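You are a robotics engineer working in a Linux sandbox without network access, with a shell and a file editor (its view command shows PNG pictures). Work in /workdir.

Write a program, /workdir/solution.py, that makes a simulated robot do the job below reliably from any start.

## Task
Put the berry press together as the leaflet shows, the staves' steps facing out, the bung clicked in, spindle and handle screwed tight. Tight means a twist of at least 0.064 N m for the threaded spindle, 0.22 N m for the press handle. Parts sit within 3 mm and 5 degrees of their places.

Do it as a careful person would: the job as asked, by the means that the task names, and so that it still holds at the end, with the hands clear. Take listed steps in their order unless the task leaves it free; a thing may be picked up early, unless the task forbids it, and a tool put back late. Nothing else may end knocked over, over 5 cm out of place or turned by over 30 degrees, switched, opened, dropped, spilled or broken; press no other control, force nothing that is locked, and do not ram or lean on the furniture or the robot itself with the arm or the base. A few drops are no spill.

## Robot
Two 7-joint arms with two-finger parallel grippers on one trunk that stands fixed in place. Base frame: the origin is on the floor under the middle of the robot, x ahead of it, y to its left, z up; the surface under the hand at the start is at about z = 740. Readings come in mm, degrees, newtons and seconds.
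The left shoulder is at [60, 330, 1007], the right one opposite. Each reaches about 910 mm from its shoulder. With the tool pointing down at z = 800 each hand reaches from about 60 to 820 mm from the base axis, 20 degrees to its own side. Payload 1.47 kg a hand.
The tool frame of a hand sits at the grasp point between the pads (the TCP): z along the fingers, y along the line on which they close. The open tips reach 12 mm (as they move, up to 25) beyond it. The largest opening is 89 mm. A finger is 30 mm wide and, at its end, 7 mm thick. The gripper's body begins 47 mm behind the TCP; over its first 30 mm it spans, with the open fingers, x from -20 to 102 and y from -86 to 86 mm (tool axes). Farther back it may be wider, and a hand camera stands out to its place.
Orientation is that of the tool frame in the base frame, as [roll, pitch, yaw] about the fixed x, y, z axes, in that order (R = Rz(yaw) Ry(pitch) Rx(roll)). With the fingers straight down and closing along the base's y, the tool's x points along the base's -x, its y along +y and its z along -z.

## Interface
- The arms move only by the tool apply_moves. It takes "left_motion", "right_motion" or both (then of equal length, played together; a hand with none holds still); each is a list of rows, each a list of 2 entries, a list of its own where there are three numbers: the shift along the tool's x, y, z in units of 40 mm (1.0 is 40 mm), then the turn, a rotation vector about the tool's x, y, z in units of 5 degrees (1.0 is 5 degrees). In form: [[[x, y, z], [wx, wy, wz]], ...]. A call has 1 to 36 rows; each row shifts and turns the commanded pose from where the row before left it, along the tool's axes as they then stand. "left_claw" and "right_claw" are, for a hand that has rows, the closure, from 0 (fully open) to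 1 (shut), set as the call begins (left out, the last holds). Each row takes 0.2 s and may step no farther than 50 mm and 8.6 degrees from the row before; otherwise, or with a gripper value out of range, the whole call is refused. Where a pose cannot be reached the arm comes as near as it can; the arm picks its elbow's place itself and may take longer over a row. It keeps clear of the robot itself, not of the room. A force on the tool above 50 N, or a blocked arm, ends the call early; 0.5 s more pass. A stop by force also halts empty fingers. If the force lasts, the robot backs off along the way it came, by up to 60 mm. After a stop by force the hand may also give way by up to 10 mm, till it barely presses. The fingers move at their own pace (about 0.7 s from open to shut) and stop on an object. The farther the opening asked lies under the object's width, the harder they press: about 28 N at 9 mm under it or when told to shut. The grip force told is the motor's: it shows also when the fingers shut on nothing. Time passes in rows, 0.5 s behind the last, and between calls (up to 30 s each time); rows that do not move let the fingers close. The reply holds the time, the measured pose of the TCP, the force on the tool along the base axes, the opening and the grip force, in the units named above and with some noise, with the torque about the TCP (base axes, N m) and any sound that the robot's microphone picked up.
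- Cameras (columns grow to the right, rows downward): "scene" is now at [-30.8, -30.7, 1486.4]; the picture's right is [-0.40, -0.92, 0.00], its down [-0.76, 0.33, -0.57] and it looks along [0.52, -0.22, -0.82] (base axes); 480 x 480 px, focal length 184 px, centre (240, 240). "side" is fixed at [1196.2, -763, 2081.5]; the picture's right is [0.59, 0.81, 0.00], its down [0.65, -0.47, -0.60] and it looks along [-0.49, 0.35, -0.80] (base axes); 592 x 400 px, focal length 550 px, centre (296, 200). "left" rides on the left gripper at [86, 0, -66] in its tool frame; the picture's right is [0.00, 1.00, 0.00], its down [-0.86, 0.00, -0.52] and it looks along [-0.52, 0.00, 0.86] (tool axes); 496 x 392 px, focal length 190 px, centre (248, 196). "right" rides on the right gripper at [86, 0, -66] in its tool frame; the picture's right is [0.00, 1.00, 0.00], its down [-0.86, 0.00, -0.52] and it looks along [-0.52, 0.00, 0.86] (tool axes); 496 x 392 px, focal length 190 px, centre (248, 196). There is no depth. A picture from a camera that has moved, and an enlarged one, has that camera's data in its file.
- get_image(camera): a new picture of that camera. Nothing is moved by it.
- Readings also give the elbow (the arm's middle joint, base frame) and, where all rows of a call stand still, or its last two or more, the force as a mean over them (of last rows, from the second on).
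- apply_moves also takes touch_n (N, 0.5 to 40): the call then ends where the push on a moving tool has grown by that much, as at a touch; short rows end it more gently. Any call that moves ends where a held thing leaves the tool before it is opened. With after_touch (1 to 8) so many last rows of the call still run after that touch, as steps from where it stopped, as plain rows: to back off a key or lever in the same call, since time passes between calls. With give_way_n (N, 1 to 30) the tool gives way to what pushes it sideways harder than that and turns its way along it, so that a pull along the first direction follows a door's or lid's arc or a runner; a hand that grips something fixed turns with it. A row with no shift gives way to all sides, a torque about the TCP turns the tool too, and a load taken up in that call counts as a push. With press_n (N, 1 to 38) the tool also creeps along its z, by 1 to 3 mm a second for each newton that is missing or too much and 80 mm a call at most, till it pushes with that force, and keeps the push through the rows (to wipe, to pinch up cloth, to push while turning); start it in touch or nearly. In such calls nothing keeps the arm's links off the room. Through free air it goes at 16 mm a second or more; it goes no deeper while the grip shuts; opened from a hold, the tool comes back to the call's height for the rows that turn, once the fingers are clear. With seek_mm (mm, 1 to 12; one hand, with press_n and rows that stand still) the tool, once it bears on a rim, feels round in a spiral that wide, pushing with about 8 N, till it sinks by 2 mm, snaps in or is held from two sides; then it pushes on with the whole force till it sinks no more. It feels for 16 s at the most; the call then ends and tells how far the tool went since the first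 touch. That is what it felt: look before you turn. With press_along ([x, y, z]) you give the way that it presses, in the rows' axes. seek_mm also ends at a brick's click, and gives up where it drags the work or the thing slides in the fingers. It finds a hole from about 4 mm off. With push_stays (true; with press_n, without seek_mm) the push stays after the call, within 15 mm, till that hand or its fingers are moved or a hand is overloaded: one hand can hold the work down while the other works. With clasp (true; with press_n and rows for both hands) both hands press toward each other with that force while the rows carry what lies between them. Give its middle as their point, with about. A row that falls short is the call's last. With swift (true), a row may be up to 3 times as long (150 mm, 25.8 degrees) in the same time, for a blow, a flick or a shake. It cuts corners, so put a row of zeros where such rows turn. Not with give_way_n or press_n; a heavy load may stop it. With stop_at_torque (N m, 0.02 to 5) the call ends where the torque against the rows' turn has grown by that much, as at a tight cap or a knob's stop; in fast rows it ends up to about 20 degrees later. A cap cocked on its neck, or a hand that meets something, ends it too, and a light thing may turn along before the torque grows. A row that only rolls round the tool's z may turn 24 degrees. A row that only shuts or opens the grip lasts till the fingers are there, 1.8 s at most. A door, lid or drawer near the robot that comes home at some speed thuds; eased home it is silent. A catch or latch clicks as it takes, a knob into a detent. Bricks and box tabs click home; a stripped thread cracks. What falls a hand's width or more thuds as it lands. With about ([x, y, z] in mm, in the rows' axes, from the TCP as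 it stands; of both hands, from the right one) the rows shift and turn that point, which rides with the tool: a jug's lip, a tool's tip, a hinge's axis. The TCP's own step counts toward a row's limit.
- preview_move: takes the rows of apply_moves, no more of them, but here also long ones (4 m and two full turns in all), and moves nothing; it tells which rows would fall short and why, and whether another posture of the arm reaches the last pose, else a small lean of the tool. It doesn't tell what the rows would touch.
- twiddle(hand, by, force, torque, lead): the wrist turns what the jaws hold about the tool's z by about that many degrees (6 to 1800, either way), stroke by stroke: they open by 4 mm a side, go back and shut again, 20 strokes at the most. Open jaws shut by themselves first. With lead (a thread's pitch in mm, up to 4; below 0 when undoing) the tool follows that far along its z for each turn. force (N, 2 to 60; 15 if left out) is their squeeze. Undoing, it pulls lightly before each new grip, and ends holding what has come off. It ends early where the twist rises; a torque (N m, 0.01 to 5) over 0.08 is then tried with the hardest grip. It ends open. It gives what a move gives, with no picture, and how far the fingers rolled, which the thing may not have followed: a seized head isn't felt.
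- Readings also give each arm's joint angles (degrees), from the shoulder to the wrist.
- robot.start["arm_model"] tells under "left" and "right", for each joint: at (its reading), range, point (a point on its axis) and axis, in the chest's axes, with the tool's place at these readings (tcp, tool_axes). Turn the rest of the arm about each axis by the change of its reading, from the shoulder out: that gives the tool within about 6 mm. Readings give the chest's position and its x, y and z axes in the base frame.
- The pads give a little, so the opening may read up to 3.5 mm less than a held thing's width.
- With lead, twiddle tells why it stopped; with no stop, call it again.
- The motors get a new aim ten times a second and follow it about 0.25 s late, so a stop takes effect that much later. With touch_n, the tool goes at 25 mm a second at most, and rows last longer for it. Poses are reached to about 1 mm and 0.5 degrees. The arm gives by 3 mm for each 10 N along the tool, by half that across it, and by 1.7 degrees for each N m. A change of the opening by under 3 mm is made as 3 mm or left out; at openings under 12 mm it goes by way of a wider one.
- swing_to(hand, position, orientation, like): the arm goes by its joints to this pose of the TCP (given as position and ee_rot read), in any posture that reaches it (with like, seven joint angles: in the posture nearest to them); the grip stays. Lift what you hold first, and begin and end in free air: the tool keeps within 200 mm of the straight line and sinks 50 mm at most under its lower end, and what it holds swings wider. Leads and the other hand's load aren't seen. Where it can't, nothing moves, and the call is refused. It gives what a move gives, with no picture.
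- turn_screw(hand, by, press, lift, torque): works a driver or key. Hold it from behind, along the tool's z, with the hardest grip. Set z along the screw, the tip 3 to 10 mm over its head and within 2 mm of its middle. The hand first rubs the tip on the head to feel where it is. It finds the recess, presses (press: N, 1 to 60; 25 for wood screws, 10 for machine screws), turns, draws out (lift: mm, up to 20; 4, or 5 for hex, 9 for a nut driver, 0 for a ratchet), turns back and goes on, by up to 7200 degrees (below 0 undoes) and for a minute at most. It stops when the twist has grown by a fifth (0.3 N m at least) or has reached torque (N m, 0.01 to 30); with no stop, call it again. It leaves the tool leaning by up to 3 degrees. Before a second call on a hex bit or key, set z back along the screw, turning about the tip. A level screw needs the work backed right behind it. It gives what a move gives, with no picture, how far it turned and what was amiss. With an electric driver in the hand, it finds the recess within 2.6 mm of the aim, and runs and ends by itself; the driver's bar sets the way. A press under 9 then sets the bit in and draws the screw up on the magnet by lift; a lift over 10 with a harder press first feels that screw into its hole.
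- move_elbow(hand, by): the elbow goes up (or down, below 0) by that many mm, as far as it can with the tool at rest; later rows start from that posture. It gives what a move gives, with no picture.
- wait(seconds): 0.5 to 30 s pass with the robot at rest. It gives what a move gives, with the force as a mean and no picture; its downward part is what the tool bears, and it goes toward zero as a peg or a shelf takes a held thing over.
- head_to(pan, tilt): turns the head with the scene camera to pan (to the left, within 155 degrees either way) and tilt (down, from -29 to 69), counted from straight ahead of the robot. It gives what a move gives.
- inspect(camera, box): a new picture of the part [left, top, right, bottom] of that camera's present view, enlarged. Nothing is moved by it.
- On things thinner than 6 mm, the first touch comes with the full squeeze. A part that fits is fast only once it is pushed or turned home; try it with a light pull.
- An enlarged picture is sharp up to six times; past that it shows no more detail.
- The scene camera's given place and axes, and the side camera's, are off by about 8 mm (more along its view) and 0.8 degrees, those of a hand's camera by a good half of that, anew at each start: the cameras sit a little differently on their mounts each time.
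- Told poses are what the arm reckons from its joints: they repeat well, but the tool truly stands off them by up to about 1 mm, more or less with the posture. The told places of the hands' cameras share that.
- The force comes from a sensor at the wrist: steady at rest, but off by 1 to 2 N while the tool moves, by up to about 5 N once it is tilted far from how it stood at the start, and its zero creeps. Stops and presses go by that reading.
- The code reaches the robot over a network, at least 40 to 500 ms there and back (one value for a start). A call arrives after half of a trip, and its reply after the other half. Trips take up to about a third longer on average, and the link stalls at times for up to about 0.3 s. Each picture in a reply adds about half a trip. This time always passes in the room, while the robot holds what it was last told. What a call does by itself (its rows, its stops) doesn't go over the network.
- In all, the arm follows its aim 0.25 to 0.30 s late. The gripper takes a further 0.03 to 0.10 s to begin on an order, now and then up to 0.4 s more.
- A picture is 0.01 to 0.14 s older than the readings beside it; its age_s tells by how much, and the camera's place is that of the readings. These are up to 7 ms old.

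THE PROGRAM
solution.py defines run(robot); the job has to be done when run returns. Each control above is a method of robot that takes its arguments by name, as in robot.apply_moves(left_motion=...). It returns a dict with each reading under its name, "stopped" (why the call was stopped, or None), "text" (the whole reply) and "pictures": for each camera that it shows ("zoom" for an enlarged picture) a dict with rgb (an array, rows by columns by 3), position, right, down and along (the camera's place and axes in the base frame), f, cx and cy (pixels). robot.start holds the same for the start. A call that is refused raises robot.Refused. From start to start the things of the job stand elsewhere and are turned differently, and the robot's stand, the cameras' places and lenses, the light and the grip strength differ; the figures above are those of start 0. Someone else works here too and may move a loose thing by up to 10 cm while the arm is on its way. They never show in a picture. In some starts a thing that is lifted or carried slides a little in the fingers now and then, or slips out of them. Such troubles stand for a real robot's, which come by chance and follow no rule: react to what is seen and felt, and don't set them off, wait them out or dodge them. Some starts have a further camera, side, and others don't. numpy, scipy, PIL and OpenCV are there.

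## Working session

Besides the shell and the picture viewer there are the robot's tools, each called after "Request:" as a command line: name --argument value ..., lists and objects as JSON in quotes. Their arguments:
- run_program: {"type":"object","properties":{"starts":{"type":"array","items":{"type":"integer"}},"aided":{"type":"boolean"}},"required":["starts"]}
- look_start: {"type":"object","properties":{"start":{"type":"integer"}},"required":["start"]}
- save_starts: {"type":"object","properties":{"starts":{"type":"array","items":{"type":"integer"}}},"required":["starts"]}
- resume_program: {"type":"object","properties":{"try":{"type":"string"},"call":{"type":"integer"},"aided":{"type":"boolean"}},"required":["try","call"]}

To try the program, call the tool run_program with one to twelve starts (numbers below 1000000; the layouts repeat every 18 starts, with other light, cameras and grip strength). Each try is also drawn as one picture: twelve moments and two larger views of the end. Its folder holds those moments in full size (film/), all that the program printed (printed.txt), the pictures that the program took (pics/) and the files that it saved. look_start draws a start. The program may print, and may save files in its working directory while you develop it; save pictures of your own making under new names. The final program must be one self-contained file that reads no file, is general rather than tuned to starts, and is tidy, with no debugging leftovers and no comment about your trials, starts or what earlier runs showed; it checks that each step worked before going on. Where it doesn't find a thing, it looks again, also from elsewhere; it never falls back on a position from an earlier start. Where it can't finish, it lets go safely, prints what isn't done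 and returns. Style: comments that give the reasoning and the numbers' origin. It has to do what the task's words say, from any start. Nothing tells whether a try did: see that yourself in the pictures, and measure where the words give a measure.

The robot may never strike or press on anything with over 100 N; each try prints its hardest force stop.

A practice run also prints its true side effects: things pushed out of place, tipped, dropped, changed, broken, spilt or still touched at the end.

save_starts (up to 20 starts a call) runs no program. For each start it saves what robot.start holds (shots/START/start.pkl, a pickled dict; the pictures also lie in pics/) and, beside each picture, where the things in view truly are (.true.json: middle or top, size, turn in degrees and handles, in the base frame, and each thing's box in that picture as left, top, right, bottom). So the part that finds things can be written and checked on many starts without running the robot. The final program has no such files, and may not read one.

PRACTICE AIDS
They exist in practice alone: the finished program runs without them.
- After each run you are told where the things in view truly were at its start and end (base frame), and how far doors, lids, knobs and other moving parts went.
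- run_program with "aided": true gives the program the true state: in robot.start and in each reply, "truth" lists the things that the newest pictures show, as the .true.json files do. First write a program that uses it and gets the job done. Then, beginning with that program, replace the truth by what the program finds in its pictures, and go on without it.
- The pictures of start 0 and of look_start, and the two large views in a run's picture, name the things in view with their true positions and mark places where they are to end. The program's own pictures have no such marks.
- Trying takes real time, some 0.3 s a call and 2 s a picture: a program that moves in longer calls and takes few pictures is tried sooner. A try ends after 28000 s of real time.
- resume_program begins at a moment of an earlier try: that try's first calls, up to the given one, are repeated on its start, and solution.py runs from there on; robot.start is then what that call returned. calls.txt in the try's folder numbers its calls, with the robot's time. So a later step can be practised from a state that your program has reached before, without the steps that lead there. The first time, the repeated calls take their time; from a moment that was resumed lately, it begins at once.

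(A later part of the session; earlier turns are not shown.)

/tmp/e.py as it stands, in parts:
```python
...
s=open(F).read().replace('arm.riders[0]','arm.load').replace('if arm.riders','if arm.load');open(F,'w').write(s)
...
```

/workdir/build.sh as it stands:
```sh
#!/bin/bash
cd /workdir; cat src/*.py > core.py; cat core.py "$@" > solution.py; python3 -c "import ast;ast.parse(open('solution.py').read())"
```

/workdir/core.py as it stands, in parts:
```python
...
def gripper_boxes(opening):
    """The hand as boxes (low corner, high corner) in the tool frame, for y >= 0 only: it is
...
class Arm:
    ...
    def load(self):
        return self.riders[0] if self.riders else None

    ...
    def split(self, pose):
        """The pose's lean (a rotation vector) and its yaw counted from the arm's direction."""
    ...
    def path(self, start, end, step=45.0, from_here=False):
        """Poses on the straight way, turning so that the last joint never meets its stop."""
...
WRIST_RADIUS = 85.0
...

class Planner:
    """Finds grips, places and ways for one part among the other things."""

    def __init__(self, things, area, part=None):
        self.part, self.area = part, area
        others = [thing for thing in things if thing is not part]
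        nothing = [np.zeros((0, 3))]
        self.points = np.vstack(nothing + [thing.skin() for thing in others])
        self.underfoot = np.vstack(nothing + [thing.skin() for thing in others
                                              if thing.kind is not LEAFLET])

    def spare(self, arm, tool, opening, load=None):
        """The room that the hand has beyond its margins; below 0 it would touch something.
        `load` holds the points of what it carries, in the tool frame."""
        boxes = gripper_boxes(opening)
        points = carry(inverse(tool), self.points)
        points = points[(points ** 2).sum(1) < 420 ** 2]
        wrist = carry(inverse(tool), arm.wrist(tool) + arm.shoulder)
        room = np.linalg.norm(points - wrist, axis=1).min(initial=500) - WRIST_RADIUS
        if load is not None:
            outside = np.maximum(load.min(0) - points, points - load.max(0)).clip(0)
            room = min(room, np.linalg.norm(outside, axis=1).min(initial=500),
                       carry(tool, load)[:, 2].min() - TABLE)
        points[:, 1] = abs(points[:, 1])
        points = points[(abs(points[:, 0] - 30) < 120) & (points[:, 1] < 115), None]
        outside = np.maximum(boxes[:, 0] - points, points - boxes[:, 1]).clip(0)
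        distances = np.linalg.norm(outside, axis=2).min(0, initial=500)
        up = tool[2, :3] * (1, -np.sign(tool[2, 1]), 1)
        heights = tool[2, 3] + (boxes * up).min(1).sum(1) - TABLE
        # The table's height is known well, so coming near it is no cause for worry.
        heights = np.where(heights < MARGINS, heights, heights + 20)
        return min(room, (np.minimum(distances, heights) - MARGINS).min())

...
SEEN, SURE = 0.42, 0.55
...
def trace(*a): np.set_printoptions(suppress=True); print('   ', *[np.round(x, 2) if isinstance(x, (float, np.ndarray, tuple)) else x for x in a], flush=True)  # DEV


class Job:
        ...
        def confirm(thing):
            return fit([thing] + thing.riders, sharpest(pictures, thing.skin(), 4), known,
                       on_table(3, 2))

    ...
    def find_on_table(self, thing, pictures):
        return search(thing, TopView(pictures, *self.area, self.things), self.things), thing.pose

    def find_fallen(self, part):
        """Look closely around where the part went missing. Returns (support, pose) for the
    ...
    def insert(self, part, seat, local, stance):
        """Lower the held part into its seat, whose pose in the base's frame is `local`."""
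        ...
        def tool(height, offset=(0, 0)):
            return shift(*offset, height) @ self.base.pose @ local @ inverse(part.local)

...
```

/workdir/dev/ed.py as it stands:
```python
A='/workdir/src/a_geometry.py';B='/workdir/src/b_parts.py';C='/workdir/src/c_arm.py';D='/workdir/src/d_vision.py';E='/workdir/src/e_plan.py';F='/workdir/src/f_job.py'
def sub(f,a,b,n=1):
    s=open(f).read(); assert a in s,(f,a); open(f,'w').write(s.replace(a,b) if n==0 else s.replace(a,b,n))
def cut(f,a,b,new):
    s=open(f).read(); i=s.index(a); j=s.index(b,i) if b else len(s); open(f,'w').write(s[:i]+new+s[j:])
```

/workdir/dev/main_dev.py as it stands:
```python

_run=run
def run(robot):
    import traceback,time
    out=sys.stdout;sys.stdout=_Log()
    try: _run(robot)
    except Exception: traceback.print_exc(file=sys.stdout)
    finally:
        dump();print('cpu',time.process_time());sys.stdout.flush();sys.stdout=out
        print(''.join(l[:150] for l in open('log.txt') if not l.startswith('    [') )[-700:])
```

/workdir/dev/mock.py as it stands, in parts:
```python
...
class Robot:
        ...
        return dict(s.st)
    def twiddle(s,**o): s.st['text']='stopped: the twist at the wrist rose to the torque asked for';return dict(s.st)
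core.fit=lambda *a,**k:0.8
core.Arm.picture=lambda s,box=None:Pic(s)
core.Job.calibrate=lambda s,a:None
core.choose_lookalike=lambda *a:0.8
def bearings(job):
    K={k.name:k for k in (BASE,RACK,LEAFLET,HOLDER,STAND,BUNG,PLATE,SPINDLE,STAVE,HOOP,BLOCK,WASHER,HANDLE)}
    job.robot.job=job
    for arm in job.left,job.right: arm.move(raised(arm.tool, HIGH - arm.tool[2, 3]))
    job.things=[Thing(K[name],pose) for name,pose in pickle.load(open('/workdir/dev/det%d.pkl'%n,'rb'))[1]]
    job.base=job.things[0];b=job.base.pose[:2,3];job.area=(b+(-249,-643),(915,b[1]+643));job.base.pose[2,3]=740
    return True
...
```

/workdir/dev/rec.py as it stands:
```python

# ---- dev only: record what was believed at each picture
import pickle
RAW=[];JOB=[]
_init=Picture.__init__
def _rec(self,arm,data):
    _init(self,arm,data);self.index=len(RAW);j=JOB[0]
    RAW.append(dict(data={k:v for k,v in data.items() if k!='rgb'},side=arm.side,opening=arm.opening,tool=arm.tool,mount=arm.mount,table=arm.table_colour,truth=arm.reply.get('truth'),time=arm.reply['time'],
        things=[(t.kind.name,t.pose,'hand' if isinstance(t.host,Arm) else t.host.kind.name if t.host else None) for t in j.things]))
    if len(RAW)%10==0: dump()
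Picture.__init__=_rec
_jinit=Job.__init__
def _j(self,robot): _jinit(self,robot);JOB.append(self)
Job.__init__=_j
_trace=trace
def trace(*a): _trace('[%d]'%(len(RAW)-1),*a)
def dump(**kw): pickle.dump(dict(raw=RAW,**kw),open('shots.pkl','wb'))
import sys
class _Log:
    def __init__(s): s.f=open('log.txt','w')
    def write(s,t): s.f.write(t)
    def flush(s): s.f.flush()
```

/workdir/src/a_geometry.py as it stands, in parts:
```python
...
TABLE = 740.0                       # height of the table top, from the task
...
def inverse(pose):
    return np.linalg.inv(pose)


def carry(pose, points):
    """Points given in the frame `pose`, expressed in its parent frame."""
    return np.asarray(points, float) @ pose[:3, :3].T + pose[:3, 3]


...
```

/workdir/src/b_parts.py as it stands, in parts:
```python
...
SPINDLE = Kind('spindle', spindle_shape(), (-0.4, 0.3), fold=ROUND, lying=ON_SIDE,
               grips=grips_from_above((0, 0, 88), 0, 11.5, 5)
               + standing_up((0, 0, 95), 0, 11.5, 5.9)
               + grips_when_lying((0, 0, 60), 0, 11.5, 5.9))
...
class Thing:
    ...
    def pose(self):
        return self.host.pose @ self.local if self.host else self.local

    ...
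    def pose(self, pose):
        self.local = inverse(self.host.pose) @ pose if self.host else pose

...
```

```bash
cd /workdir && sed -n 1,370p src/f_job.py
```

```text
# ----------------------------------------------------------------------------------- job

AREA = (200, -900), (920, 480)      # where on the table the arms could reach anything
# True fits get a support of 0.5 to 0.9. Chance ones get 0.3, the best of a wide search 0.5.
SEEN, SURE = 0.42, 0.55

# The leaflet's steps, in its order. The spout points along the base's x.
SEATS = [
    Seat('the bung', BUNG, shift(83, 0, 22.3), entry=2),
    Seat('the plate', PLATE, shift(z=20) @ turn(z=90), entry=30),
    Seat('the spindle', SPINDLE, shift(z=48.5), entry=1.5, drop=0.7,
         thread=Thread(hold=88, width=11.5, pitch=1.25, torque=0.11, home=41.5, top=113)),
    *(Seat(f'stave {k + 1}', STAVE, turn(z=18 + 36 * k) @ shift(54, 0, 20), entry=19.5, lean=35)
      for k in range(10)),
    # The hoop sits snugly: the last 21 mm take about 6 N.
    Seat('the hoop', HOOP, shift(z=99.5) @ turn(z=90), entry=25, push=14),
    # This one is let go 3.5 mm over the plate, where the palm is about to meet the spindle.
    Seat('the lower block', BLOCK, shift(z=57.5), entry=97, drop=3.5),
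    Seat('the upper block', BLOCK, shift(z=88) @ turn(z=90), entry=66.5),
    Seat('the washer', WASHER, shift(z=122), entry=32.5),
    Seat('the handle', HANDLE, shift(z=152.8), entry=1.7, drop=2.1,
         thread=Thread(hold=23, width=28, pitch=3.83, torque=0.30, home=133.2, top=26)),
]
# Where to aim when a part keeps standing on the rim of its seat. The tightest seats, those of
# the staves, catch within 1 mm, so no place inside the outer ring is farther from an aim.
PECKS = [radius * turn(z=angle)[:2, 0] for radius, count in ((0, 1), (1.4, 6), (2.8, 10))
         for angle in np.arange(count) * 360 / count]
PAUSE = [[[0, 0, 0], [0, 0, 0]]] * 4        # rows that stand still, for a push to build up


def trace(*a): np.set_printoptions(suppress=True); print('   ', *[np.round(x, 2) if isinstance(x, (float, np.ndarray, tuple)) else x for x in a], flush=True)  # DEV


class Job:
    def __init__(self, robot):
        self.robot = robot
        self.right, self.left = Arm(robot, 'right'), Arm(robot, 'left')
        self.base, self.leaflet = Thing(BASE), Thing(LEAFLET)
        rack, holder = Thing(RACK), Thing(HOLDER)
        # Large and plain things come first: once found they are masked out for the rest.
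        self.inventory = [rack, holder] + [Thing(kind) for kind in (
            HOOP, HANDLE, BLOCK, BLOCK, PLATE, WASHER, STAND, BUNG)]
        self.inventory += [Thing(SPINDLE, HOLDER_SLOT, holder)]
        self.inventory += [Thing(STAVE, slot, rack) for slot in RACK_SLOTS]
        self.things = []            # those whose places are known
        self.area = AREA
        self.surveys = 0
        self.bearings = False       # whether the right camera is calibrated and the table known
        self.part = None            # the part that is being worked on

    # --- getting about

    def planner(self, part=None):
        return Planner(self.things, self.area, part)

    def travel(self, arm, goal, *onward):
        """Go to `goal` through free air, with the other arm out of the way, in a posture that
        also reaches the poses `onward`."""
        other = self.left if arm is self.right else self.right
        if gap(other.tool, other.parking)[0] > 60:
            self.park(other)
        arm.lift_elbow()
        way = self.planner(arm.load).way(arm, goal)
        if not arm.reaches(*way, *onward):
            trace('no preview', arm.side, arm.reply[arm.side + '_joint angles'])  # DEV
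            self.park(arm)
            way = self.planner(arm.load).way(arm, goal)
        self.fly(arm, way)

    def fly(self, arm, way):
        stopped = arm.move(*way)
        self.check_hold(arm)
        if stopped:
            raise Setback(f'the {arm.side} hand was stopped on its way')
        distance, angle = gap(arm.tool, way[-1])
        if distance > 4 or angle > 3: trace('short', distance, angle, arm.reply[arm.side + '_joint angles'], re.findall(r'.*reach.*', arm.reply['text']))  # DEV
        if 4 < distance < 30 and angle < 10:    # a row that fell short has shifted the rest
            arm.move(way[-1])

    def park(self, arm):
        self.fly(arm, self.planner(arm.load).way(arm, arm.parking))
        arm.unwind()
        self.check_hold(arm)

    def approach(self, stance):
        self.travel(stance.arm, stance.hover, stance.tool)
        self.check_arrival(stance.arm, stance.hover, stance)

    @staticmethod
    def check_arrival(arm, pose, stance):
        distance, angle = gap(arm.tool, pose)
        if distance > 4 or angle > 3:
            arm.failures.append(stance.tool)
            raise Awkward(f'the {arm.side} arm fell short of its aim')

    def withdraw(self, arm):
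        """Straight up, slowly at first, until the hand and its load are over all around."""
        points = self.planner(arm.load).underfoot
        near = np.linalg.norm(points[:, :2] - arm.tool[:2, 3], axis=1) < 110
        lowest = min([arm.tool[2, 3] - 28] + [part.skin()[:, 2].min() for part in arm.riders])
        rise = points[near, 2].max(initial=TABLE + 60) + 10 - lowest
        if rise > 0:
            start = arm.tool
            arm.move(raised(start, min(rise, 30)), step=8)
            if rise > 30:
                arm.move(raised(start, rise), step=25)

    # --- finding things

    def learn_table_colour(self, arm, picture):
        """Colours are judged against the table's, which cancels the light and the camera."""
        x, y = np.mgrid[350:680:10, -700:350:10].reshape(2, -1)
        points = np.c_[x, y, np.full(x.size, TABLE)]
        arm.table_colour = np.median(picture.colours(points[picture.shows(points)]), 0)

    def find_base(self):
        """The base is found first, with the camera as it is, to calibrate the camera on it."""
        arm = self.right
        for y in (-250, 0, -500, -120, -380):
            self.travel(arm, tool_pose((440, y, HIGH), 180, 20))
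            picture = arm.picture()
            self.learn_table_colour(arm, picture)
            if search(self.base, TopView([picture], *AREA), [], height_slack=25) > SEEN:
                self.base.pose = raised(self.base.pose, TABLE - self.base.pose[2, 3])
                self.things = [self.base]
                return
        raise Setback('the base is not in sight')

    def calibrate(self, arm):
        """Find how the camera truly sits on the hand, from views of the base. The right
        camera finds the base's place along with that; the left takes it as known."""
        base, group = self.base, [self.base] + self.base.riders
        known, pictures, places = base.pose, [], []
        for distance, yaw, tilt in ((330, 215, 31), (215, 270, 0), (195, 180, 8), (245, 140, 31),
                                    (215, 80, 0), (260, 175, 40), (290, 120, 45), (290, 240, 45)):
            pose = arm.aim(carry(known, (0, 0, 30)), distance, yaw + arm.azimuth(known), tilt)
            if (len(pictures) == 5 or arm.strain(pose) > 5
                    or self.planner().spare(arm, pose, arm.opening) < 15):
                continue
            self.travel(arm, pose)
            if arm.table_colour is None:
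                self.learn_table_colour(arm, arm.picture())
            picture = arm.close_up([base], 35)
            # The mount may be off by 15 mm, and so may the first sight of the base.
            score = fit(group, [picture], self.things, (24, 24, 24, 0, 0, 5))
            trace('view', score, base.pose[:3, 3])  # DEV
            if score > SEEN:
                pictures.append(picture)
                places.append(base.pose[:3, 3] - known[:3, 3])
            base.pose = known
        if len(pictures) < (3 if arm is self.right else 1):
            raise Setback(f'the {arm.side} camera did not get a clear view of the base')
        # Each view shows the base off by its own error, less the camera's shift on its mount.
        free = float(arm is self.right)
        rates = np.vstack([np.c_[free * np.eye(3), -p.camera[:3, :3]] for p in pictures])
        errors = np.linalg.lstsq(rates, np.concatenate(places), rcond=None)[0]
        base.pose, arm.mount = shift(*errors[:3]) @ known, arm.mount @ shift(*errors[3:])
        for _ in range(2):
            self.adjust_mount(pictures, free)
        if free:
            choose_lookalike(base, pictures, self.things, 1)
        arm.calibrated = True
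        return pictures

    def adjust_mount(self, pictures, free=1.0):
        score = fit([self.base] + self.base.riders, pictures, self.things, free * np.array((3, 3, 3, 0, 0, 2)),
            mount_spread=(3, 3, 3, 1, 1, 1), search=False)
        trace('mount', score, self.base.pose[:3, 3], pictures[0].arm.mount[:3, 3], rotation_vector(pictures[0].arm.mount))  # DEV

    def overview(self):
        """Pictures of the whole table, each time from other places than the last."""
        x, y, yaw = ((450, 0, 180), (400, 70, 150), (480, -70, 205))[self.surveys % 3]
        stops = [y - 560, y - 250, y + 60]
        self.surveys += 1
        pictures = []
        for y in sorted(stops, reverse=self.right.tool[1, 3] > stops[1]):
            self.travel(self.right, tool_pose((x, y, HIGH), yaw, 28))
            pictures += self.right.quarters()
        return pictures

    def take_stock(self, pictures):
        """Check where everything is, since any loose thing may have been moved."""
        base, known = self.base, self.things
        self.things = [base] + base.riders

        def confirm(thing):
            return fit([thing] + thing.riders, sharpest(pictures, thing.skin(), 4), known,
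                       on_table(3, 2))

        exact = base.pose
        if confirm(base) > SURE or search(base, TopView(pictures, *self.area), []) < SURE:
            base.pose = exact
        score, pose = TopView(pictures, *self.area).leaflet()
        if score > 0.3:             # it shows with 0.6 to 0.9
            self.leaflet.pose = pose
        if score > 0.3 or self.leaflet in known:
            self.things.append(self.leaflet)
        loose = [thing for thing in self.inventory if not thing.host]
        doubtful = {}
        for thing in loose:
            score = confirm(thing) if thing in known else 0
            if score > SURE:
                self.things += [thing] + thing.riders
            else:
                doubtful[thing] = score, thing.pose
        self.things += self.left.riders + self.right.riders
        for thing, where_it_was in doubtful.items():
            results = [where_it_was, self.find_on_table(thing, pictures)]
            if thing.lost_at is not None and results[1][0] < SURE + 0.1:
                results += self.find_fallen(thing)
            score, thing.pose = max(results, key=lambda result: result[0])
            trace('find', thing.kind.name, [float(round(r[0], 2)) for r in results], thing.middle, thing.pose[:3, 2], thing.pose[:3, 0])  # DEV
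            if score > SEEN - 0.05:
                self.things += [thing] + thing.riders

    def find_on_table(self, thing, pictures):
        return search(thing, TopView(pictures, *self.area, self.things), self.things), thing.pose

    def find_fallen(self, part):
        """Look closely around where the part went missing. Returns (support, pose) for the
        bare table, for the seats where it has been, and for any other way of lying there."""
        pictures = self.look_around(part)
        if len(pictures) < 2:
            return []
        results, heap = [self.find_on_table(part, pictures)], Heap(pictures, part.lost_at, self.things)

        def judge(pose, spread, handicap):
            part.pose = pose
            score = fit([part], pictures, self.things, spread)
            if not any(np.linalg.norm(part.middle - decoy) < 8 for decoy in part.decoys):
                return [(score - colour_doubt(part, pictures, self.things) - handicap, part.pose)]
            return []

        for host, pose in part.haunts:
            for height in (0, 8, 16):   # it may have stuck on its way in
                results += judge(raised(host.pose @ pose, height), (3, 3, 4, 4, 4, 4), 0.02)
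        # With all six freedoms chance fits get better too, hence the handicap.
        fallen = sum((judge(pose, (4, 4, 4, 6, 6, 6), 0.05) for pose in heap.candidates(part.kind, 30)), [])
        for score, part.pose in sorted(fallen, key=lambda result: -result[0])[:3]:
            clearance = heap.clearance(part)
            trace('fallen', score, part.middle, part.pose[:3, 2], clearance)  # DEV
            results.append((score, raised(part.pose, -clearance * (abs(clearance) < 3))))
        return results

    def look_around(self, part):
        """Close pictures, from up to five sides, of where the part went missing."""
        point = np.r_[part.lost_at[:2], TABLE + 50]
        arm = min((arm for arm in (self.right, self.left) if arm.calibrated),
                  key=lambda arm: np.linalg.norm(point - arm.shoulder))
        part.pose, pictures = shift(*point - part.kind.middle), []
        for yaw, tilt in ((90, 0), (180, 31), (180, 0), (180, 60), (270, 0), (240, 60), (120, 60)):
            poses = [arm.aim(point, distance, yaw + arm.azimuth(part.pose), tilt)
                     for distance in (320, 390, 460)]
            poses = [pose for pose in poses if arm.strain(pose) < 5
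                     and self.planner().spare(arm, pose, arm.opening) > 15]
            if poses and len(pictures) < 5:
                self.travel(arm, poses[0])
                pictures.append(arm.close_up([part], 80))
        return pictures

    def get_bearings(self):
        for arm in self.left, self.right:
            arm.move(raised(arm.tool, HIGH - arm.tool[2, 3]), opening=FULL_OPENING)
        for arm in self.left, self.right:
            self.park(arm)
        self.find_base()
        close = self.calibrate(self.right)
        wide = self.overview()
        # Only where the base lies off the picture's middle does the camera's roll show.
        for _ in range(2):
            self.adjust_mount(close + wide)
        self.base.pose = raised(self.base.pose, TABLE - self.base.pose[2, 3])
        self.area = TopView(wide, *AREA).table_edges(self.base.pose[:2, 3])
        self.take_stock(wide)
        self.bearings = True
        return True

    def next_part(self, kind):
        """The loose part of that kind that is nearest to the right arm. One that is hemmed
        in waits for its neighbours to go."""
        parts = [thing for thing in self.things
                 if thing.kind is kind and thing.host is not self.base]
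        if not parts:
            raise Setback(f'no loose {kind.name} is in sight')
        return min(parts, key=lambda part: (part.snags,
                                            np.linalg.norm(part.middle - self.right.shoulder)))

    def take_out(self, part, pose, arm=None):
        """The part leaves its rack, holder or seat, which is noted as a place to look for it."""
        if isinstance(part.host, Thing):
            part.haunts = [haunt for haunt in part.haunts if haunt[0] is not part.host]
            part.haunts.append((part.host, part.local))
        part.put(pose, arm)

    def lose(self, part):
        """The part is not where it was thought to be."""
        self.take_out(part, part.pose)
        self.things.remove(part)
        if part.lost_at is None:
            part.lost_at = part.middle

    # --- taking and leaving

    def check_hold(self, arm):
        if arm.load and arm.opening < 0.4 * arm.grasp:
            part = arm.load
            trace('lost', arm.opening, arm.tool[:3, 3], arm.reply['text'][-300:])  # DEV
            self.lose(part)
            raise Setback(f'the {part.kind.name} has slipped out of the fingers')

    def all_holds(self, part):
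        return [(arm, grip) for arm in (self.right, self.left) for grip in part.kind.grips]

    def first_leg(self, part, holds, seat):
        leg = self.planner(part).route(holds, self.all_holds(part), seat,
                                       self.base.pose @ seat.pose)
        if not leg:
            if not isinstance(part.host, Arm):
                part.snags, self.part = part.snags + 1, None
            raise Setback(f'there is no way to get the {part.kind.name} to its seat')
        return leg

    def pick(self, part, seat):
        """Take the part in the grip that leads on best toward its seat."""
        stances = self.planner(part).stances(self.all_holds(part), part.pose)
        leg = self.first_leg(part, {hold: stance.cost for hold, stance in stances.items()}, seat)
        arm, grip = leg.arm, leg.grip
        stance = stances[arm, grip]
        trace('pick', part.kind.name, part.middle, arm.side, 'grip', part.kind.grips.index(grip), 'cost', stance.cost, leg.cost, 'direct' if leg.seat else leg.tool[:3, 3], 'yaw', *arm.split(stance.tool))  # DEV
        if not arm.calibrated:
            self.calibrate(arm)
        self.approach(stance)

        before = part.pose
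        self.sight(arm, part)
        if gap(part.pose, before)[0] > 6 or gap(part.pose, before)[1] > 10:
            raise Awkward(f'the {part.kind.name} lies otherwise than it seemed')

        tool = part.pose @ inverse(before) @ stance.tool
        planner = self.planner(part)
        opening = next((opening for opening in (grip.wide, (grip.wide + grip.loose) / 2)
                        if planner.spare(arm, tool, opening) > 3), grip.loose)
        arm.move(raised(tool, arm.tool[2, 3] - tool[2, 3]), opening=opening)
        self.descend(arm, tool, stance)
        arm.settle(tool)
        arm.jaws(0)
        trace('gripped', arm.opening, arm.force, gap(arm.tool, tool))  # DEV
        if abs(arm.opening + 1 - grip.width) > 3.5:         # the pads give by up to 3.5 mm
            arm.jaws(opening)
            self.lose(part)
            raise Setback(f'the fingers did not get the {part.kind.name}')
        self.take_out(part, arm.tool @ inverse(grip.tool), arm)
        arm.grip, arm.grasp = grip, arm.opening
        part.lost_at, part.decoys = None, []
        self.see_taken(arm)
        arm.move(raised(tool, 30), step=8)
        self.check_hold(arm)
        arm.move(raised(tool, stance.hover[2, 3] - stance.tool[2, 3]))
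        self.check_hold(arm)

    def sight(self, arm, part):
        """Locate the part from just above it."""
        before, picture = part.pose, arm.close_up([part], 25)
        upright = before[2, 2] > 0.5
        spin = 0 if upright and part.kind.fold == ROUND else 1
        # From above a lean is hard to see, so it is allowed for only where nothing else fits.
        free = 0 if abs(part.skin()[:, 2].min() - TABLE) < 1 else 1
        score = refit([part], [picture], self.things, (4, 4, 0, 0, 0, 4 * spin),
                      (20, 20, 0, 4 * free, 4 * free, 20 * spin))
```

```bash
cd /workdir && sed -n 371,730p src/f_job.py
```

```text
        trace('sight', score, part.pose[:3, 3] - before[:3, 3], gap(part.pose, before)[1])  # DEV
        if part.kind is STAVE or not upright:
            score = choose_lookalike(part, [picture], self.things, 2)
        if score < SEEN:
            part.pose = before
            part.decoys.append(part.middle)
            self.lose(part)
            raise Setback(f'the {part.kind.name} is not where it was')

    def descend(self, arm, pose, stance):
        """Down to `pose` through what should be free air, stopping at any touch."""
        for _ in range(2):          # the force reads 1 to 2 N off while the tool moves
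            arm.feel(pose, 3.0, step=5)
            self.check_hold(arm)
            if not arm.reply['stopped'] or gap(arm.tool, pose)[0] < 2:
                return self.check_arrival(arm, pose, stance)
            trace('touch', arm.tool[:3, 3] - pose[:3, 3], arm.force)  # DEV
            arm.move(raised(arm.tool, 4))
        if not stance.seat:
            arm.failures.append(stance.tool)
        raise Setback(f'the {arm.side} hand met something on its way down')

    def see_taken(self, arm):
        """Find how the part sits between the pads. A picture tells directions far better than
        distances, so this is done while the part still rests at its known height."""
        part, pads = arm.load, arm.tool @ shift(z=PAD_MIDDLE)
        before = part.pose
        score = fit([part], [arm.close_up([part], 20)], self.things, (3, 1, 0, 1, 2, 1), pads)
        d = inverse(pads) @ part.pose @ inverse(before) @ pads; trace('taken', score, d[:3, 3], rotation_vector(d))  # DEV
        if score < SEEN:
            part.pose = before

    def see_held(self, arm):
        """Find whether the part has slid down or swivelled between the pads since then."""
        part, pads = arm.load, arm.tool @ shift(z=PAD_MIDDLE)
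        pads = pads @ turn(y=np.degrees(np.arctan2(-pads[2, 0], -pads[2, 2])))  # z points down
        before, picture = part.pose, arm.close_up([part], 20)
        results = [(SEEN - 0.1, before)]
        # (slide to start from, spread, handicap): the more freedom, the more must speak for it.
        for slide, spread, handicap in ((0, (0, 1, 3, 1, 2, 1), 0), (5, (0, 1, 3, 1, 2, 1), 0.01),
                                        (10, (0, 1, 3, 1, 2, 1), 0.02),
                                        (5, (0, 1, 8, 1, 30, 1), 0.04),
                                        (5, (10, 1, 20, 1, 25, 1), 0.08)):
            part.pose = shift(*slide * pads[:3, 2]) @ before
            score = fit([part], [picture], self.things, spread, pads)
            results.append((score - handicap, part.pose))
        score, part.pose = max(results, key=lambda result: result[0])
        d = inverse(pads) @ part.pose @ inverse(before) @ pads; trace('held', score, d[:3, 3], rotation_vector(d), [float(round(r[0], 2)) for r in results[1:]])  # DEV

    def see_press(self, arm):
        base = self.base
        before, picture = base.pose, arm.close_up([base])
        # The parts in it have play, so the base alone counts.
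        score = refit([base], [picture], self.things, (2, 2, 2, 0, 0, 0.5), (15, 15, 2, 0, 0, 8),
                      before)
        correct_depth(base, picture, base.middle, (0, 0, 1), base.pose[2, 3] - TABLE)
        trace('press', score, base.pose[:3, 3], rotation_vector(turn(z=180) @ base.pose)[2])  # DEV
        if score < SEEN:
            base.pose = before
            raise Setback('the base is not where it was')

    def deliver(self, arm, seat):
        """Bring the held part to its seat, or to a stop on the table."""
        part = arm.load
        grip = copy.copy(arm.grip)
        grip.tool = inverse(part.local)
        stance = self.first_leg(part, {(arm, grip): 0}, seat)
        trace('deliver', 'seat' if stance.seat else stance.tool[:3, 3], stance.cost, *arm.split(stance.tool))  # DEV
        self.approach(stance)
        self.see_held(arm)
        goal = stance.part_pose
        tool = goal @ inverse(part.local)
        lean = np.degrees(np.arccos(np.clip(-tool[2, 2], -1, 1)))
        if (self.planner(part).spare(arm, tool, grip.loose) < -0.5 or arm.strain(tool) == np.inf
                or stance.seat and lean > seat.lean + 1):
            raise Awkward(f'the {part.kind.name} has shifted in the fingers')
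        if stance.seat:
            return self.insert(part, seat, inverse(self.base.pose) @ goal, stance)
        arm.move(raised(tool, stance.hover[2, 3] - stance.tool[2, 3]))
        self.descend(arm, raised(tool, 8), stance)
        left = arm.feel(raised(tool, -4), 1.5, step=1.5) - 4
        trace('set down', left, arm.force)  # DEV
        self.check_hold(arm)
        self.release(arm, goal, None)
        self.withdraw(arm)

    def release(self, arm, pose, host):
        arm.load.put(pose, host)
        arm.jaws(arm.grip.loose)

    # --- setting in

    def insert(self, part, seat, local, stance):
        """Lower the held part into its seat, whose pose in the base's frame is `local`."""
        arm = self.right

        def tool(height, offset=(0, 0)):
            return shift(*offset, height) @ self.base.pose @ local @ inverse(part.local)

        part.haunts.append((self.base, raised(local, -seat.drop)))
        top = stance.hover[2, 3] - stance.tool[2, 3]
        arm.move(tool(top))
        self.see_press(arm)
        if top > seat.entry + 50:
            # Seen from close by, the base shares the errors with which the part was seen.
            self.descend(arm, tool(seat.entry + 12), stance)
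            self.see_press(arm)
        self.descend(arm, tool(seat.entry + 6), stance)
        free, rim = arm.force[2], seat.entry
        arm.sounds.clear()
        for offset in PECKS:
            aim = tool(rim + 4, offset)
            if arm.tool[2, 3] < aim[2, 3] - 1:      # off the rim first, so as not to drag on it
                arm.move(raised(arm.tool, aim[2, 3] - arm.tool[2, 3]), step=8)
            arm.settle(aim, 0.3)
            left = arm.feel(tool(-2, offset), 2.5) - 2
            rim = max(rim, left)    # it seems higher if the part has slid down since it was seen
            trace('insert', np.round(offset, 1), left, arm.force, arm.tool[:2, 3] - tool(0)[:2, 3])  # DEV
            if 1 < left < max(rim - 2.2, 4) and not seat.thread:    # in, but rubbing
                left = arm.feel(tool(-0.5, offset), seat.push) - 0.5
                trace('pushed', left, arm.force)  # DEV
            self.check_hold(arm)
            # Far under the rim, what is left to go is only such a slide.
            if (left < 10 and self.start_thread(part, free) if seat.thread
                    else left < np.clip(seat.entry / 2, 4, 12)):
                return self.release(arm, self.base.pose @ raised(local, -seat.drop), self.base)
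        raise Setback(f'{seat.name} would not enter its seat')

    def finish(self, part, seat):
        """Fasten the part that was just let go, and make sure of it."""
        arm = self.right
        if seat.thread:
            return self.screw(part, seat)
        self.withdraw(arm)
        if part.kind is HOOP:
            self.check_seated(part, seat, 6)
            self.level_hoop(part)
        self.check_seated(part, seat)
        if part.kind is BUNG:
            self.click(part)

    def misfit(self, part):
        """How far the part is off its place, as the right camera shows it now: the greater of
        its top's offset in mm and its turn in degrees."""
        expected, picture = part.pose, self.right.close_up([part], 20)
        top = 0, 0, part.kind.shape.skin[:, 2].max()
        spin = 0 if part.kind.fold == ROUND else 6
        score = fit([part], [picture], self.things, (3, 3, 5, 1, 1, spin))
        rise = (carry(part.pose, top) - carry(expected, top))[2]
        if abs(rise) < 7:           # no more than the error in depth from this far
            correct_depth(part, picture, carry(part.pose, top), (0, 0, 1), rise)
        offset = np.linalg.norm(carry(part.pose, top) - carry(expected, top))
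        angle = abs(rotation_vector(inverse(expected) @ part.pose)).max()
        trace('seated', part.kind.name, score, rise, offset, rotation_vector(inverse(expected) @ part.pose))  # DEV
        part.pose = expected
        return max(offset, 0.75 * angle) if score > SEEN else np.inf

    def check_seated(self, part, seat, tolerance=3.0):
        """Look whether the part is where it was left; in doubt, also from the other side."""
        arm = self.right
        if self.misfit(part) < tolerance:
            return
        for yaw in (130, 230):
            self.travel(arm, arm.aim(part.middle, 260, yaw + arm.azimuth(part.pose), 25))
            if self.misfit(part) < tolerance:
                return
        self.lose(part)
        raise Setback(f'{seat.name} does not sit as it should')

    def start_thread(self, part, free):
        """Turn the part by 200 degrees under a light push, so that it stays on when let go.
        True if it then resists a pull. `free` is what the tool bears with the part in the air."""
        arm = self.right
        down = (-arm.tool[2, :3]).tolist()
        arm.play(PAUSE, press_n=5, press_along=down)
        axis = shift(*part.pose[:3, 3])
        poses = [axis @ turn(z=-8 * k) @ inverse(axis) @ arm.tool for k in range(1, 26)]
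        arm.play(arm.rows(poses), press_n=5, press_along=down, stop_at_torque=0.15)
        self.check_hold(arm)
        height = arm.tool[2, 3]
        trace('rolled', arm.tool[:3, 3], arm.force, arm.reply['stopped'])  # DEV
        # The arm gives, so each of these steps either lifts the part or pulls 3 N harder.
        for _ in range(8):
            arm.move(raised(arm.tool, 1.2))
            trace('pulled', arm.tool[2, 3] - height, arm.force, free)  # DEV
            self.check_hold(arm)
            if arm.force[2] < free - 3:
                arm.move(raised(arm.tool, -1.5))
                return True
            if arm.tool[2, 3] > height + 2.5:
                break
        return False

    def screw(self, part, seat):
        """Screw the part down until it is tight, and feel whether it has got all the way."""
        arm, thread = self.right, seat.thread
        tips, tight = Grip((0, 0, thread.hold), 0, thread.width, 5), False
        for _ in range(8):          # twice the turns that the thread is long
            self.withdraw(arm)
            part.local = raised(part.local, self.touch(part, thread.top))
            left = part.local[2, 3] - thread.home
            if tight:
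                self.withdraw(arm)
                if abs(left) > 3:
                    raise Impasse(f'{seat.name} has seized {left:.0f} mm short of its place')
                return
            arm.move(raised(arm.tool, 5))
            arm.jaws(tips.loose)
            yaw = arm.split(arm.tool)[1] + arm.azimuth(arm.tool)
            tool = tool_pose((part.pose @ tips.tool)[:3, 3], yaw)
            arm.move(tool, step=5)
            arm.settle(tool)
            trace('ready', left, arm.tool[:3, 3], gap(arm.tool, tool))  # DEV
            height = arm.tool[2, 3]
            reply = arm.read(self.robot.twiddle(hand='right', by=720, force=20,
                                                torque=thread.torque, lead=thread.pitch))
            trace('twiddle', arm.tool[:3, 3], re.findall(r'(?:fingers|strokes|stopped).*', reply['text']))  # DEV
            part.local = raised(part.local, arm.tool[2, 3] - height)
            tight = 'torque asked for' in reply['text']
        raise Impasse(f'{seat.name} does not get tight')

    def reach_for(self, part, grips, turns):
        """Bring the right hand over a seated part, ready for the easiest of the grips."""
        planner = self.planner(part)
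        stances = [planner.stance(self.right, grip, part.pose, 30, turns=turns) for grip in grips]
        if not any(stances):
            raise Setback(f'the fingers cannot get at the {part.kind.name}')
        stance = min(filter(None, stances), key=lambda stance: stance.cost)
        self.right.jaws(stance.grip.loose)
        self.approach(stance)
        return stance

    def touch(self, part, height):
        """Put the shut fingertips on the part's top, which should be `height` over its
        underside. Returns how much higher it is."""
        stance = self.reach_for(part, [Grip((0, 0, height), 0, 0, 0)], ANY_TURN)
        self.descend(self.right, raised(stance.tool, 12), stance)
        left = self.right.feel(raised(stance.tool, -5), 2.0) - 5
        trace('top', left, self.right.force)  # DEV
        return left

    def click(self, bung):
        """Press the bung home with the shut fingers: open ones would slip on it at 28 N."""
        arm = self.right

        def is_home():
            return [s for s in arm.sounds if s in ('snap', 'click', 'pop')][-1:] not in ([], ['pop'])

        left = self.touch(bung, 36)
        if left > 1.8 or left < -3:
            self.withdraw(arm)
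            if left < 0:
                self.lose(bung)
                raise Setback('the bung has fallen over')
            self.take_out(bung, raised(bung.pose, left))
            raise Awkward('the bung stands on the rim of its hole')
        for force in (10, 18, 25, 30, 34, 38):      # push fits take 5 to 35 N
            if not is_home():
                arm.play(PAUSE, press_n=force)
                trace('click', force, arm.tool[:3, 3], arm.force, arm.sounds)  # DEV
        self.withdraw(arm)
        if not is_home():
            self.lose(bung)
            raise Setback('the bung did not click in')
        bung.local = raised(bung.local, -1.5)

    def level_hoop(self, hoop):
        """Pushed by one lug the snug hoop stays up on the other side, so push that down too."""
        arm = self.right
        # The tips stay 5 mm up on the lug, which may be that much too high or already down.
        stance = self.reach_for(hoop, [Grip((-78, 0, 7), across, 15.5, 6) for across in (0, 180)],
                                [STILL])
        low = stance.tool
        self.descend(arm, low, stance)
        arm.settle(low)
        arm.jaws(0)
        rest = arm.force[2]
        for _ in range(8):
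            arm.move(raised(low, arm.tool[2, 3] - 1.8 - low[2, 3]), step=3)
            trace('lug', arm.tool[:3, 3], arm.force)  # DEV
            if arm.force[2] - rest > 10:
                break
        arm.jaws(stance.grip.loose)
        self.withdraw(arm)

    # --- the whole

    def advance(self, seat):
        """The next move toward getting a part into that seat. True once it is in for good."""
        if self.part not in self.things:
            self.part = self.next_part(seat.kind)
        part = self.part
        if part.host is self.base:
            self.finish(part, seat)
            self.part, self.left.failures, self.right.failures = None, [], []
            return True
        if isinstance(part.host, Arm):
            self.deliver(part.host, seat)
        else:
            self.pick(part, seat)
        return False

    def persist(self, aim, step):
        """Repeat `step` until it returns True, with a new look around after each setback."""
        setbacks, unsure = 0, False
        for _ in range(40):
            try:
                if unsure and self.bearings:
                    self.take_stock(self.overview())
                unsure = False
                if step():
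                    return
            except (Setback, self.robot.Refused) as why:
                print(f'Setback in {aim}: {why}.')
                for arm in self.left, self.right:
                    self.withdraw(arm)
                if not isinstance(why, Awkward):
                    unsure, setbacks = True, setbacks + 1
                    if setbacks > 6:
                        break
        raise Impasse(f'{aim} did not succeed')

    def put_aside(self, arm):
        """Leave what the hand holds on a bare spot of the table."""
        part = arm.load
        for spot in self.planner(part).free_spots(part.pose):
            low = shift(*spot - part.middle[:2], TABLE - part.skin()[:, 2].min()) @ arm.tool
            hover = raised(low, CRUISE)
            if arm.strain(low) + arm.strain(hover) < np.inf:
                self.travel(arm, hover)
                arm.feel(raised(low, -10), 2.0, step=4)
                return self.release(arm, part.pose, None)

    def leave(self):
        """Let go of everything and take the hands away."""
        for arm in self.left, self.right:
            try:
                self.withdraw(arm)
                if arm.load:
                    self.put_aside(arm)
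                    self.withdraw(arm)
                self.park(arm)
            except (Setback, self.robot.Refused) as why:
                print(f'The {arm.side} hand could not be put away: {why}.')


def run(robot):
    job, to_do = Job(robot), list(SEATS)
    try:
        job.persist('finding the parts', job.get_bearings)
        while to_do:
            trace('=====', to_do[0].name, job.right.reply['time'])  # DEV
            job.persist(f'fitting {to_do[0].name}', lambda: job.advance(to_do[0]))
            to_do.pop(0)
        print('The press is together.')
    except Impasse as why:
        print(f'Giving up: {why}. Not done: {", ".join(seat.name for seat in to_do)}.')
    job.leave()
```

```bash
cd /workdir && cat > /tmp/e1.py <<'EOF'
import sys; sys.path.insert(0,'/workdir/dev')
from ed import *
cut(F,"        loose = [thing for thing in self.inventory if not thing.host]","    def find_on_table",'''        self.things += self.left.riders + self.right.riders
        doubtful, fallen = {}, {}

        def accept(thing, results):
            score, thing.pose = max(results, key=lambda result: result[0])
            trace('find', thing.kind.name, [float(round(r[0], 2)) for r in results], thing.middle, thing.pose[:3, 2], thing.pose[:3, 0])  # DEV
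            if score > SEEN - 0.05:
                self.things += [thing] + thing.riders

        for thing in [thing for thing in self.inventory if not thing.host]:
            score = confirm(thing) if thing in known else 0
            if score > SURE:
                self.things += [thing] + thing.riders
            else:
                doubtful[thing] = score, thing.pose
        for thing, where_it_was in doubtful.items():
            found = self.find_on_table(thing, pictures)
            if thing.lost_at is not None and found[0] < SURE + 0.1:
                fallen[thing] = found
            else:
                accept(thing, [where_it_was, found])
        # These come last, as the hand has to go down among the other things to look for them.
        for thing, found in fallen.items():
            accept(thing, [found] + self.find_fallen(thing))

''')
sub(F,"""        arm = min((arm for arm in (self.right, self.left) if arm.calibrated),
                  key=lambda arm: np.linalg.norm(point - arm.shoulder))
""","""        arm = min((arm for arm in (self.right, self.left) if arm.calibrated),
                  key=lambda arm: np.linalg.norm(point - arm.shoulder))
        if arm.load:
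            return []
""")
M='/workdir/dev/mock.py'
sub(M,"    def twiddle(","""    def preview_move(s,**o): s.calls+=1;return dict(text='every row is in reach')
    def move_elbow(s,**o): return dict(s.st)
    def swing_to(s,hand,**o):
        s.st[hand+'_joint angles']=list(o['like']);j=s.st[hand+'_joint angles'];arm=getattr(s.job,hand);j[6]=(arm.split(arm.tool)[1]-180)*arm.sign;return dict(s.st)
    def twiddle(""")
sub(M,"job.robot.job=job\n","job.robot.job=job;job.right.calibrated=True;job.bearings=False\n")
EOF
python3 /tmp/e1.py && ./build.sh && cd dev && (time timeout 550 python3 mock.py 1 2 2>&1 | tail -30)
```

```text
Giving up: the spindle has seized 6 mm short of its place. Not done: the spindle, stave 1, stave 2, stave 3, stave 4, stave 5, stave 6, stave 7, stave 8, stave 9, stave 10, the hoop, the lower block, the upper block, the washer, the handle.
start 1 calls 114 time 192 cpu 89
Giving up: the spindle has seized 6 mm short of its place. Not done: the spindle, stave 1, stave 2, stave 3, stave 4, stave 5, stave 6, stave 7, stave 8, stave 9, stave 10, the hoop, the lower block, the upper block, the washer, the handle.
start 2 calls 117 time 201 cpu 90
real	3m0.280s
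user	2m46.707s
sys	0m2.954s
```

```bash
cd /workdir && cat > /tmp/e2.py <<'EOF'
import sys; sys.path.insert(0,'/workdir/dev')
from ed import *
M='/workdir/dev/mock.py'
sub(M,"    def twiddle(s,**o): ","""    def twiddle(s,**o):
        p=s.job.part;home=41.5 if p.kind is SPINDLE else 133.2
        s.st['right_position']=list(np.array(s.st['right_position'])-(0,0,p.local[2,3]-home))
        """)
EOF
python3 /tmp/e2.py; cd dev && (time timeout 560 python3 -m cProfile -o /tmp/prof mock.py 1 2>&1 | tail -30); python3 -c "
import pstats;pstats.Stats('/tmp/prof').sort_stats('cumtime').print_stats(25)" | cut -c1-150 | tail -32; top -bn1 | head -12
```

```text
The press is together.
start 1 calls 420 time 711 cpu 121

   Ordered by: cumulative time
   List reduced from 2361 to 25 due to restriction <25>

   ncalls  tottime  percall  cumtime  percall filename:lineno(function)
    379/1    0.005    0.000  122.312  122.312 {built-in method builtins.exec}
        1    0.000    0.000  122.312  122.312 mock.py:1(<module>)
        1    0.000    0.000  120.854  120.854 /workdir/core.py:2172(run)
       19    0.000    0.000  120.592    6.347 /workdir/core.py:2128(persist)
       60    0.000    0.000  120.587    2.010 /workdir/core.py:2178(<lambda>)
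       60    0.001    0.000  120.587    2.010 /workdir/core.py:2113(advance)
    12297    1.752    0.000  106.355    0.009 /workdir/core.py:1328(stance)
       42    0.009    0.000  103.596    2.467 /workdir/core.py:1770(first_leg)
       42    0.001    0.000  103.541    2.465 /workdir/core.py:1402(route)
       10    0.025    0.003   98.564    9.856 /workdir/core.py:1375(relays)
108558/20774    0.091    0.000   97.849    0.005 {built-in method builtins.min}
    22007   39.100    0.002   97.812    0.004 /workdir/core.py:1299(spare)
    31371    0.519    0.000   92.000    0.003 /workdir/core.py:1350(<genexpr>)
      283    0.033    0.000   77.083    0.272 /workdir/core.py:1356(stances)
       21    0.007    0.000   71.767    3.417 /workdir/core.py:1779(pick)
       21    0.011    0.001   47.198    2.248 /workdir/core.py:1887(deliver)
   203330   42.681    0.000   42.681    0.000 {method 'reduce' of 'numpy.ufunc' objects}
  890/889    0.004    0.000   29.161    0.033 {built-in method builtins.next}
     7970    0.020    0.000   29.077    0.004 /workdir/core.py:1386(<genexpr>)
    44014    0.063    0.000   11.126    0.000 {method 'sum' of 'numpy.ndarray' objects}
   113116    1.733    0.000   10.646    0.000 /workdir/core.py:564(split)
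    74944    0.283    0.000    8.499    0.000 /workdir/core.py:573(strain)
       48    0.000    0.000    7.162    0.149 /workdir/core.py:1532(approach)


top - 02:04:16 up  8:24,  0 users,  load average: 0.87, 0.35, 0.17
Tasks: 78 total, 1 running, 77 sleep, 0 d-sleep, 0 stopped, 0 zombie
%Cpu(s):  2.4 us,  0.0 sy,  0.0 ni, 95.2 id,  0.0 wa,  0.0 hi,  0.0 si,  2.4 st 
MiB Mem :   3984.7 total,   3586.1 free,    345.3 used,    283.1 buff/cache     
MiB Swap:      0.0 total,      0.0 free,      0.0 used.   3639.5 avail Mem 

  PID USER      PR  NI    VIRT    RES    SHR S  %CPU  %MEM     TIME+ COMMAND
    1 root      10 -10   66036  13692   9992 S   0.0   0.3   1:26.74 process_a+
    2 root      20   0       0      0      0 S   0.0   0.0   0:00.00 kthreadd
    3 root      20   0       0      0      0 S   0.0   0.0   0:00.00 pool_work+
    4 root       0 -20       0      0      0 I   0.0   0.0   0:00.00 kworker/R+
    5 root       0 -20       0      0      0 I   0.0   0.0   0:00.00 kworker/R+
real	2m2.651s
user	1m56.169s
sys	0m3.815s
```

```bash
cd /workdir && cat > /tmp/e3.py <<'EOF'
import sys; sys.path.insert(0,'/workdir/dev')
from ed import *
cut(E,"        boxes = gripper_boxes(opening)\n        points = carry(inverse(tool), self.points)","        up = tool[2, :3]",'''        boxes, into = gripper_boxes(opening), inverse(tool).astype(np.float32)
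        x, y, z = into[:3, :3] @ self.columns + into[:3, 3:]
        wrist = carry(into, arm.wrist(tool) + arm.shoulder)
        room = box_distances([(wrist, wrist)], x, y, z)[0] - WRIST_RADIUS
        if load is not None:
            room = min(room, box_distances([(load.min(0), load.max(0))], x, y, z)[0],
                       carry(tool, load)[:, 2].min() - TABLE)
        near = (abs(x - 30) < 120) & (abs(y) < 115)
        distances = box_distances(boxes, x[near], abs(y[near]), z[near])
''')
sub(E,"class Planner:",'''def box_distances(boxes, *coordinates):
    """From each box (low corner, high corner) to the nearest of the points; 500 at the most."""
    squares = sum(np.maximum(np.maximum(low - values, values - high), 0) ** 2
                  for (low, high), values in zip(np.float32(boxes).T[..., None], coordinates))
    return np.sqrt(squares.min(1, initial=500 ** 2))


class Planner:''')
sub(E,"        self.underfoot = np","        self.columns = np.ascontiguousarray(self.points.T, np.float32)  # far faster to work on\n        self.underfoot = np")
EOF
python3 /tmp/e3.py; ./build.sh; cd dev && (time timeout 560 python3 -m cProfile -o /tmp/prof mock.py 1 2>&1 | tail -30); python3 -c "
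import pstats;pstats.Stats('/tmp/prof').sort_stats('tottime').print_stats(8)" | cut -c1-150 | tail -14
```

```text
The press is together.
start 1 calls 420 time 711 cpu 34
   Ordered by: internal time
   List reduced from 2363 to 8 due to restriction <8>

   ncalls  tottime  percall  cumtime  percall filename:lineno(function)
   177616    6.172    0.000    6.172    0.000 /workdir/core.py:1290(<genexpr>)
    22007    3.015    0.000   12.476    0.001 /workdir/core.py:1307(spare)
   113116    1.651    0.000   10.309    0.000 /workdir/core.py:564(split)
    12297    1.645    0.000   25.657    0.002 /workdir/core.py:1332(stance)
   768910    1.266    0.000    4.375    0.000 /workdir/core.py:1375(<genexpr>)


real	0m35.283s
user	0m33.969s
sys	0m0.793s
```

```bash
cd /workdir/dev && (timeout 560 python3 mock.py 2 3 5 6 > /tmp/m1.txt 2>&1 & timeout 560 python3 mock.py 7 8 9 12 13 > /tmp/m2.txt 2>&1; wait; cat /tmp/m1.txt /tmp/m2.txt | cut -c1-200); cd /workdir; ./build.sh dev/rec.py dev/main_dev.py; df -h /workdir | tail -1; du -sh runs; ls runs | tail -20
```

```text
The press is together.
start 2 calls 439 time 757 cpu 25
The press is together.
start 3 calls 437 time 760 cpu 7
The press is together.
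start 5 calls 422 time 730 cpu 6
The press is together.
start 6 calls 550 time 1000 cpu 11
The press is together.
start 7 calls 469 time 826 cpu 9
The press is together.
start 8 calls 438 time 751 cpu 7
The press is together.
start 9 calls 550 time 1004 cpu 12
The press is together.
start 12 calls 530 time 953 cpu 29
The press is together.
start 13 calls 437 time 765 cpu 27
/dev/vda        252G  2.7G   79G   4% /
1.2G	runs
021_start7
021_start8
021_start9
022_start0
023_start109
023_start110
023_start111
023_start112
023_start113
023_start114
023_start115
023_start118
023_start119
023_start120
023_start121
023_start122
024_start15
024_start4
025_start109
025_start112
```

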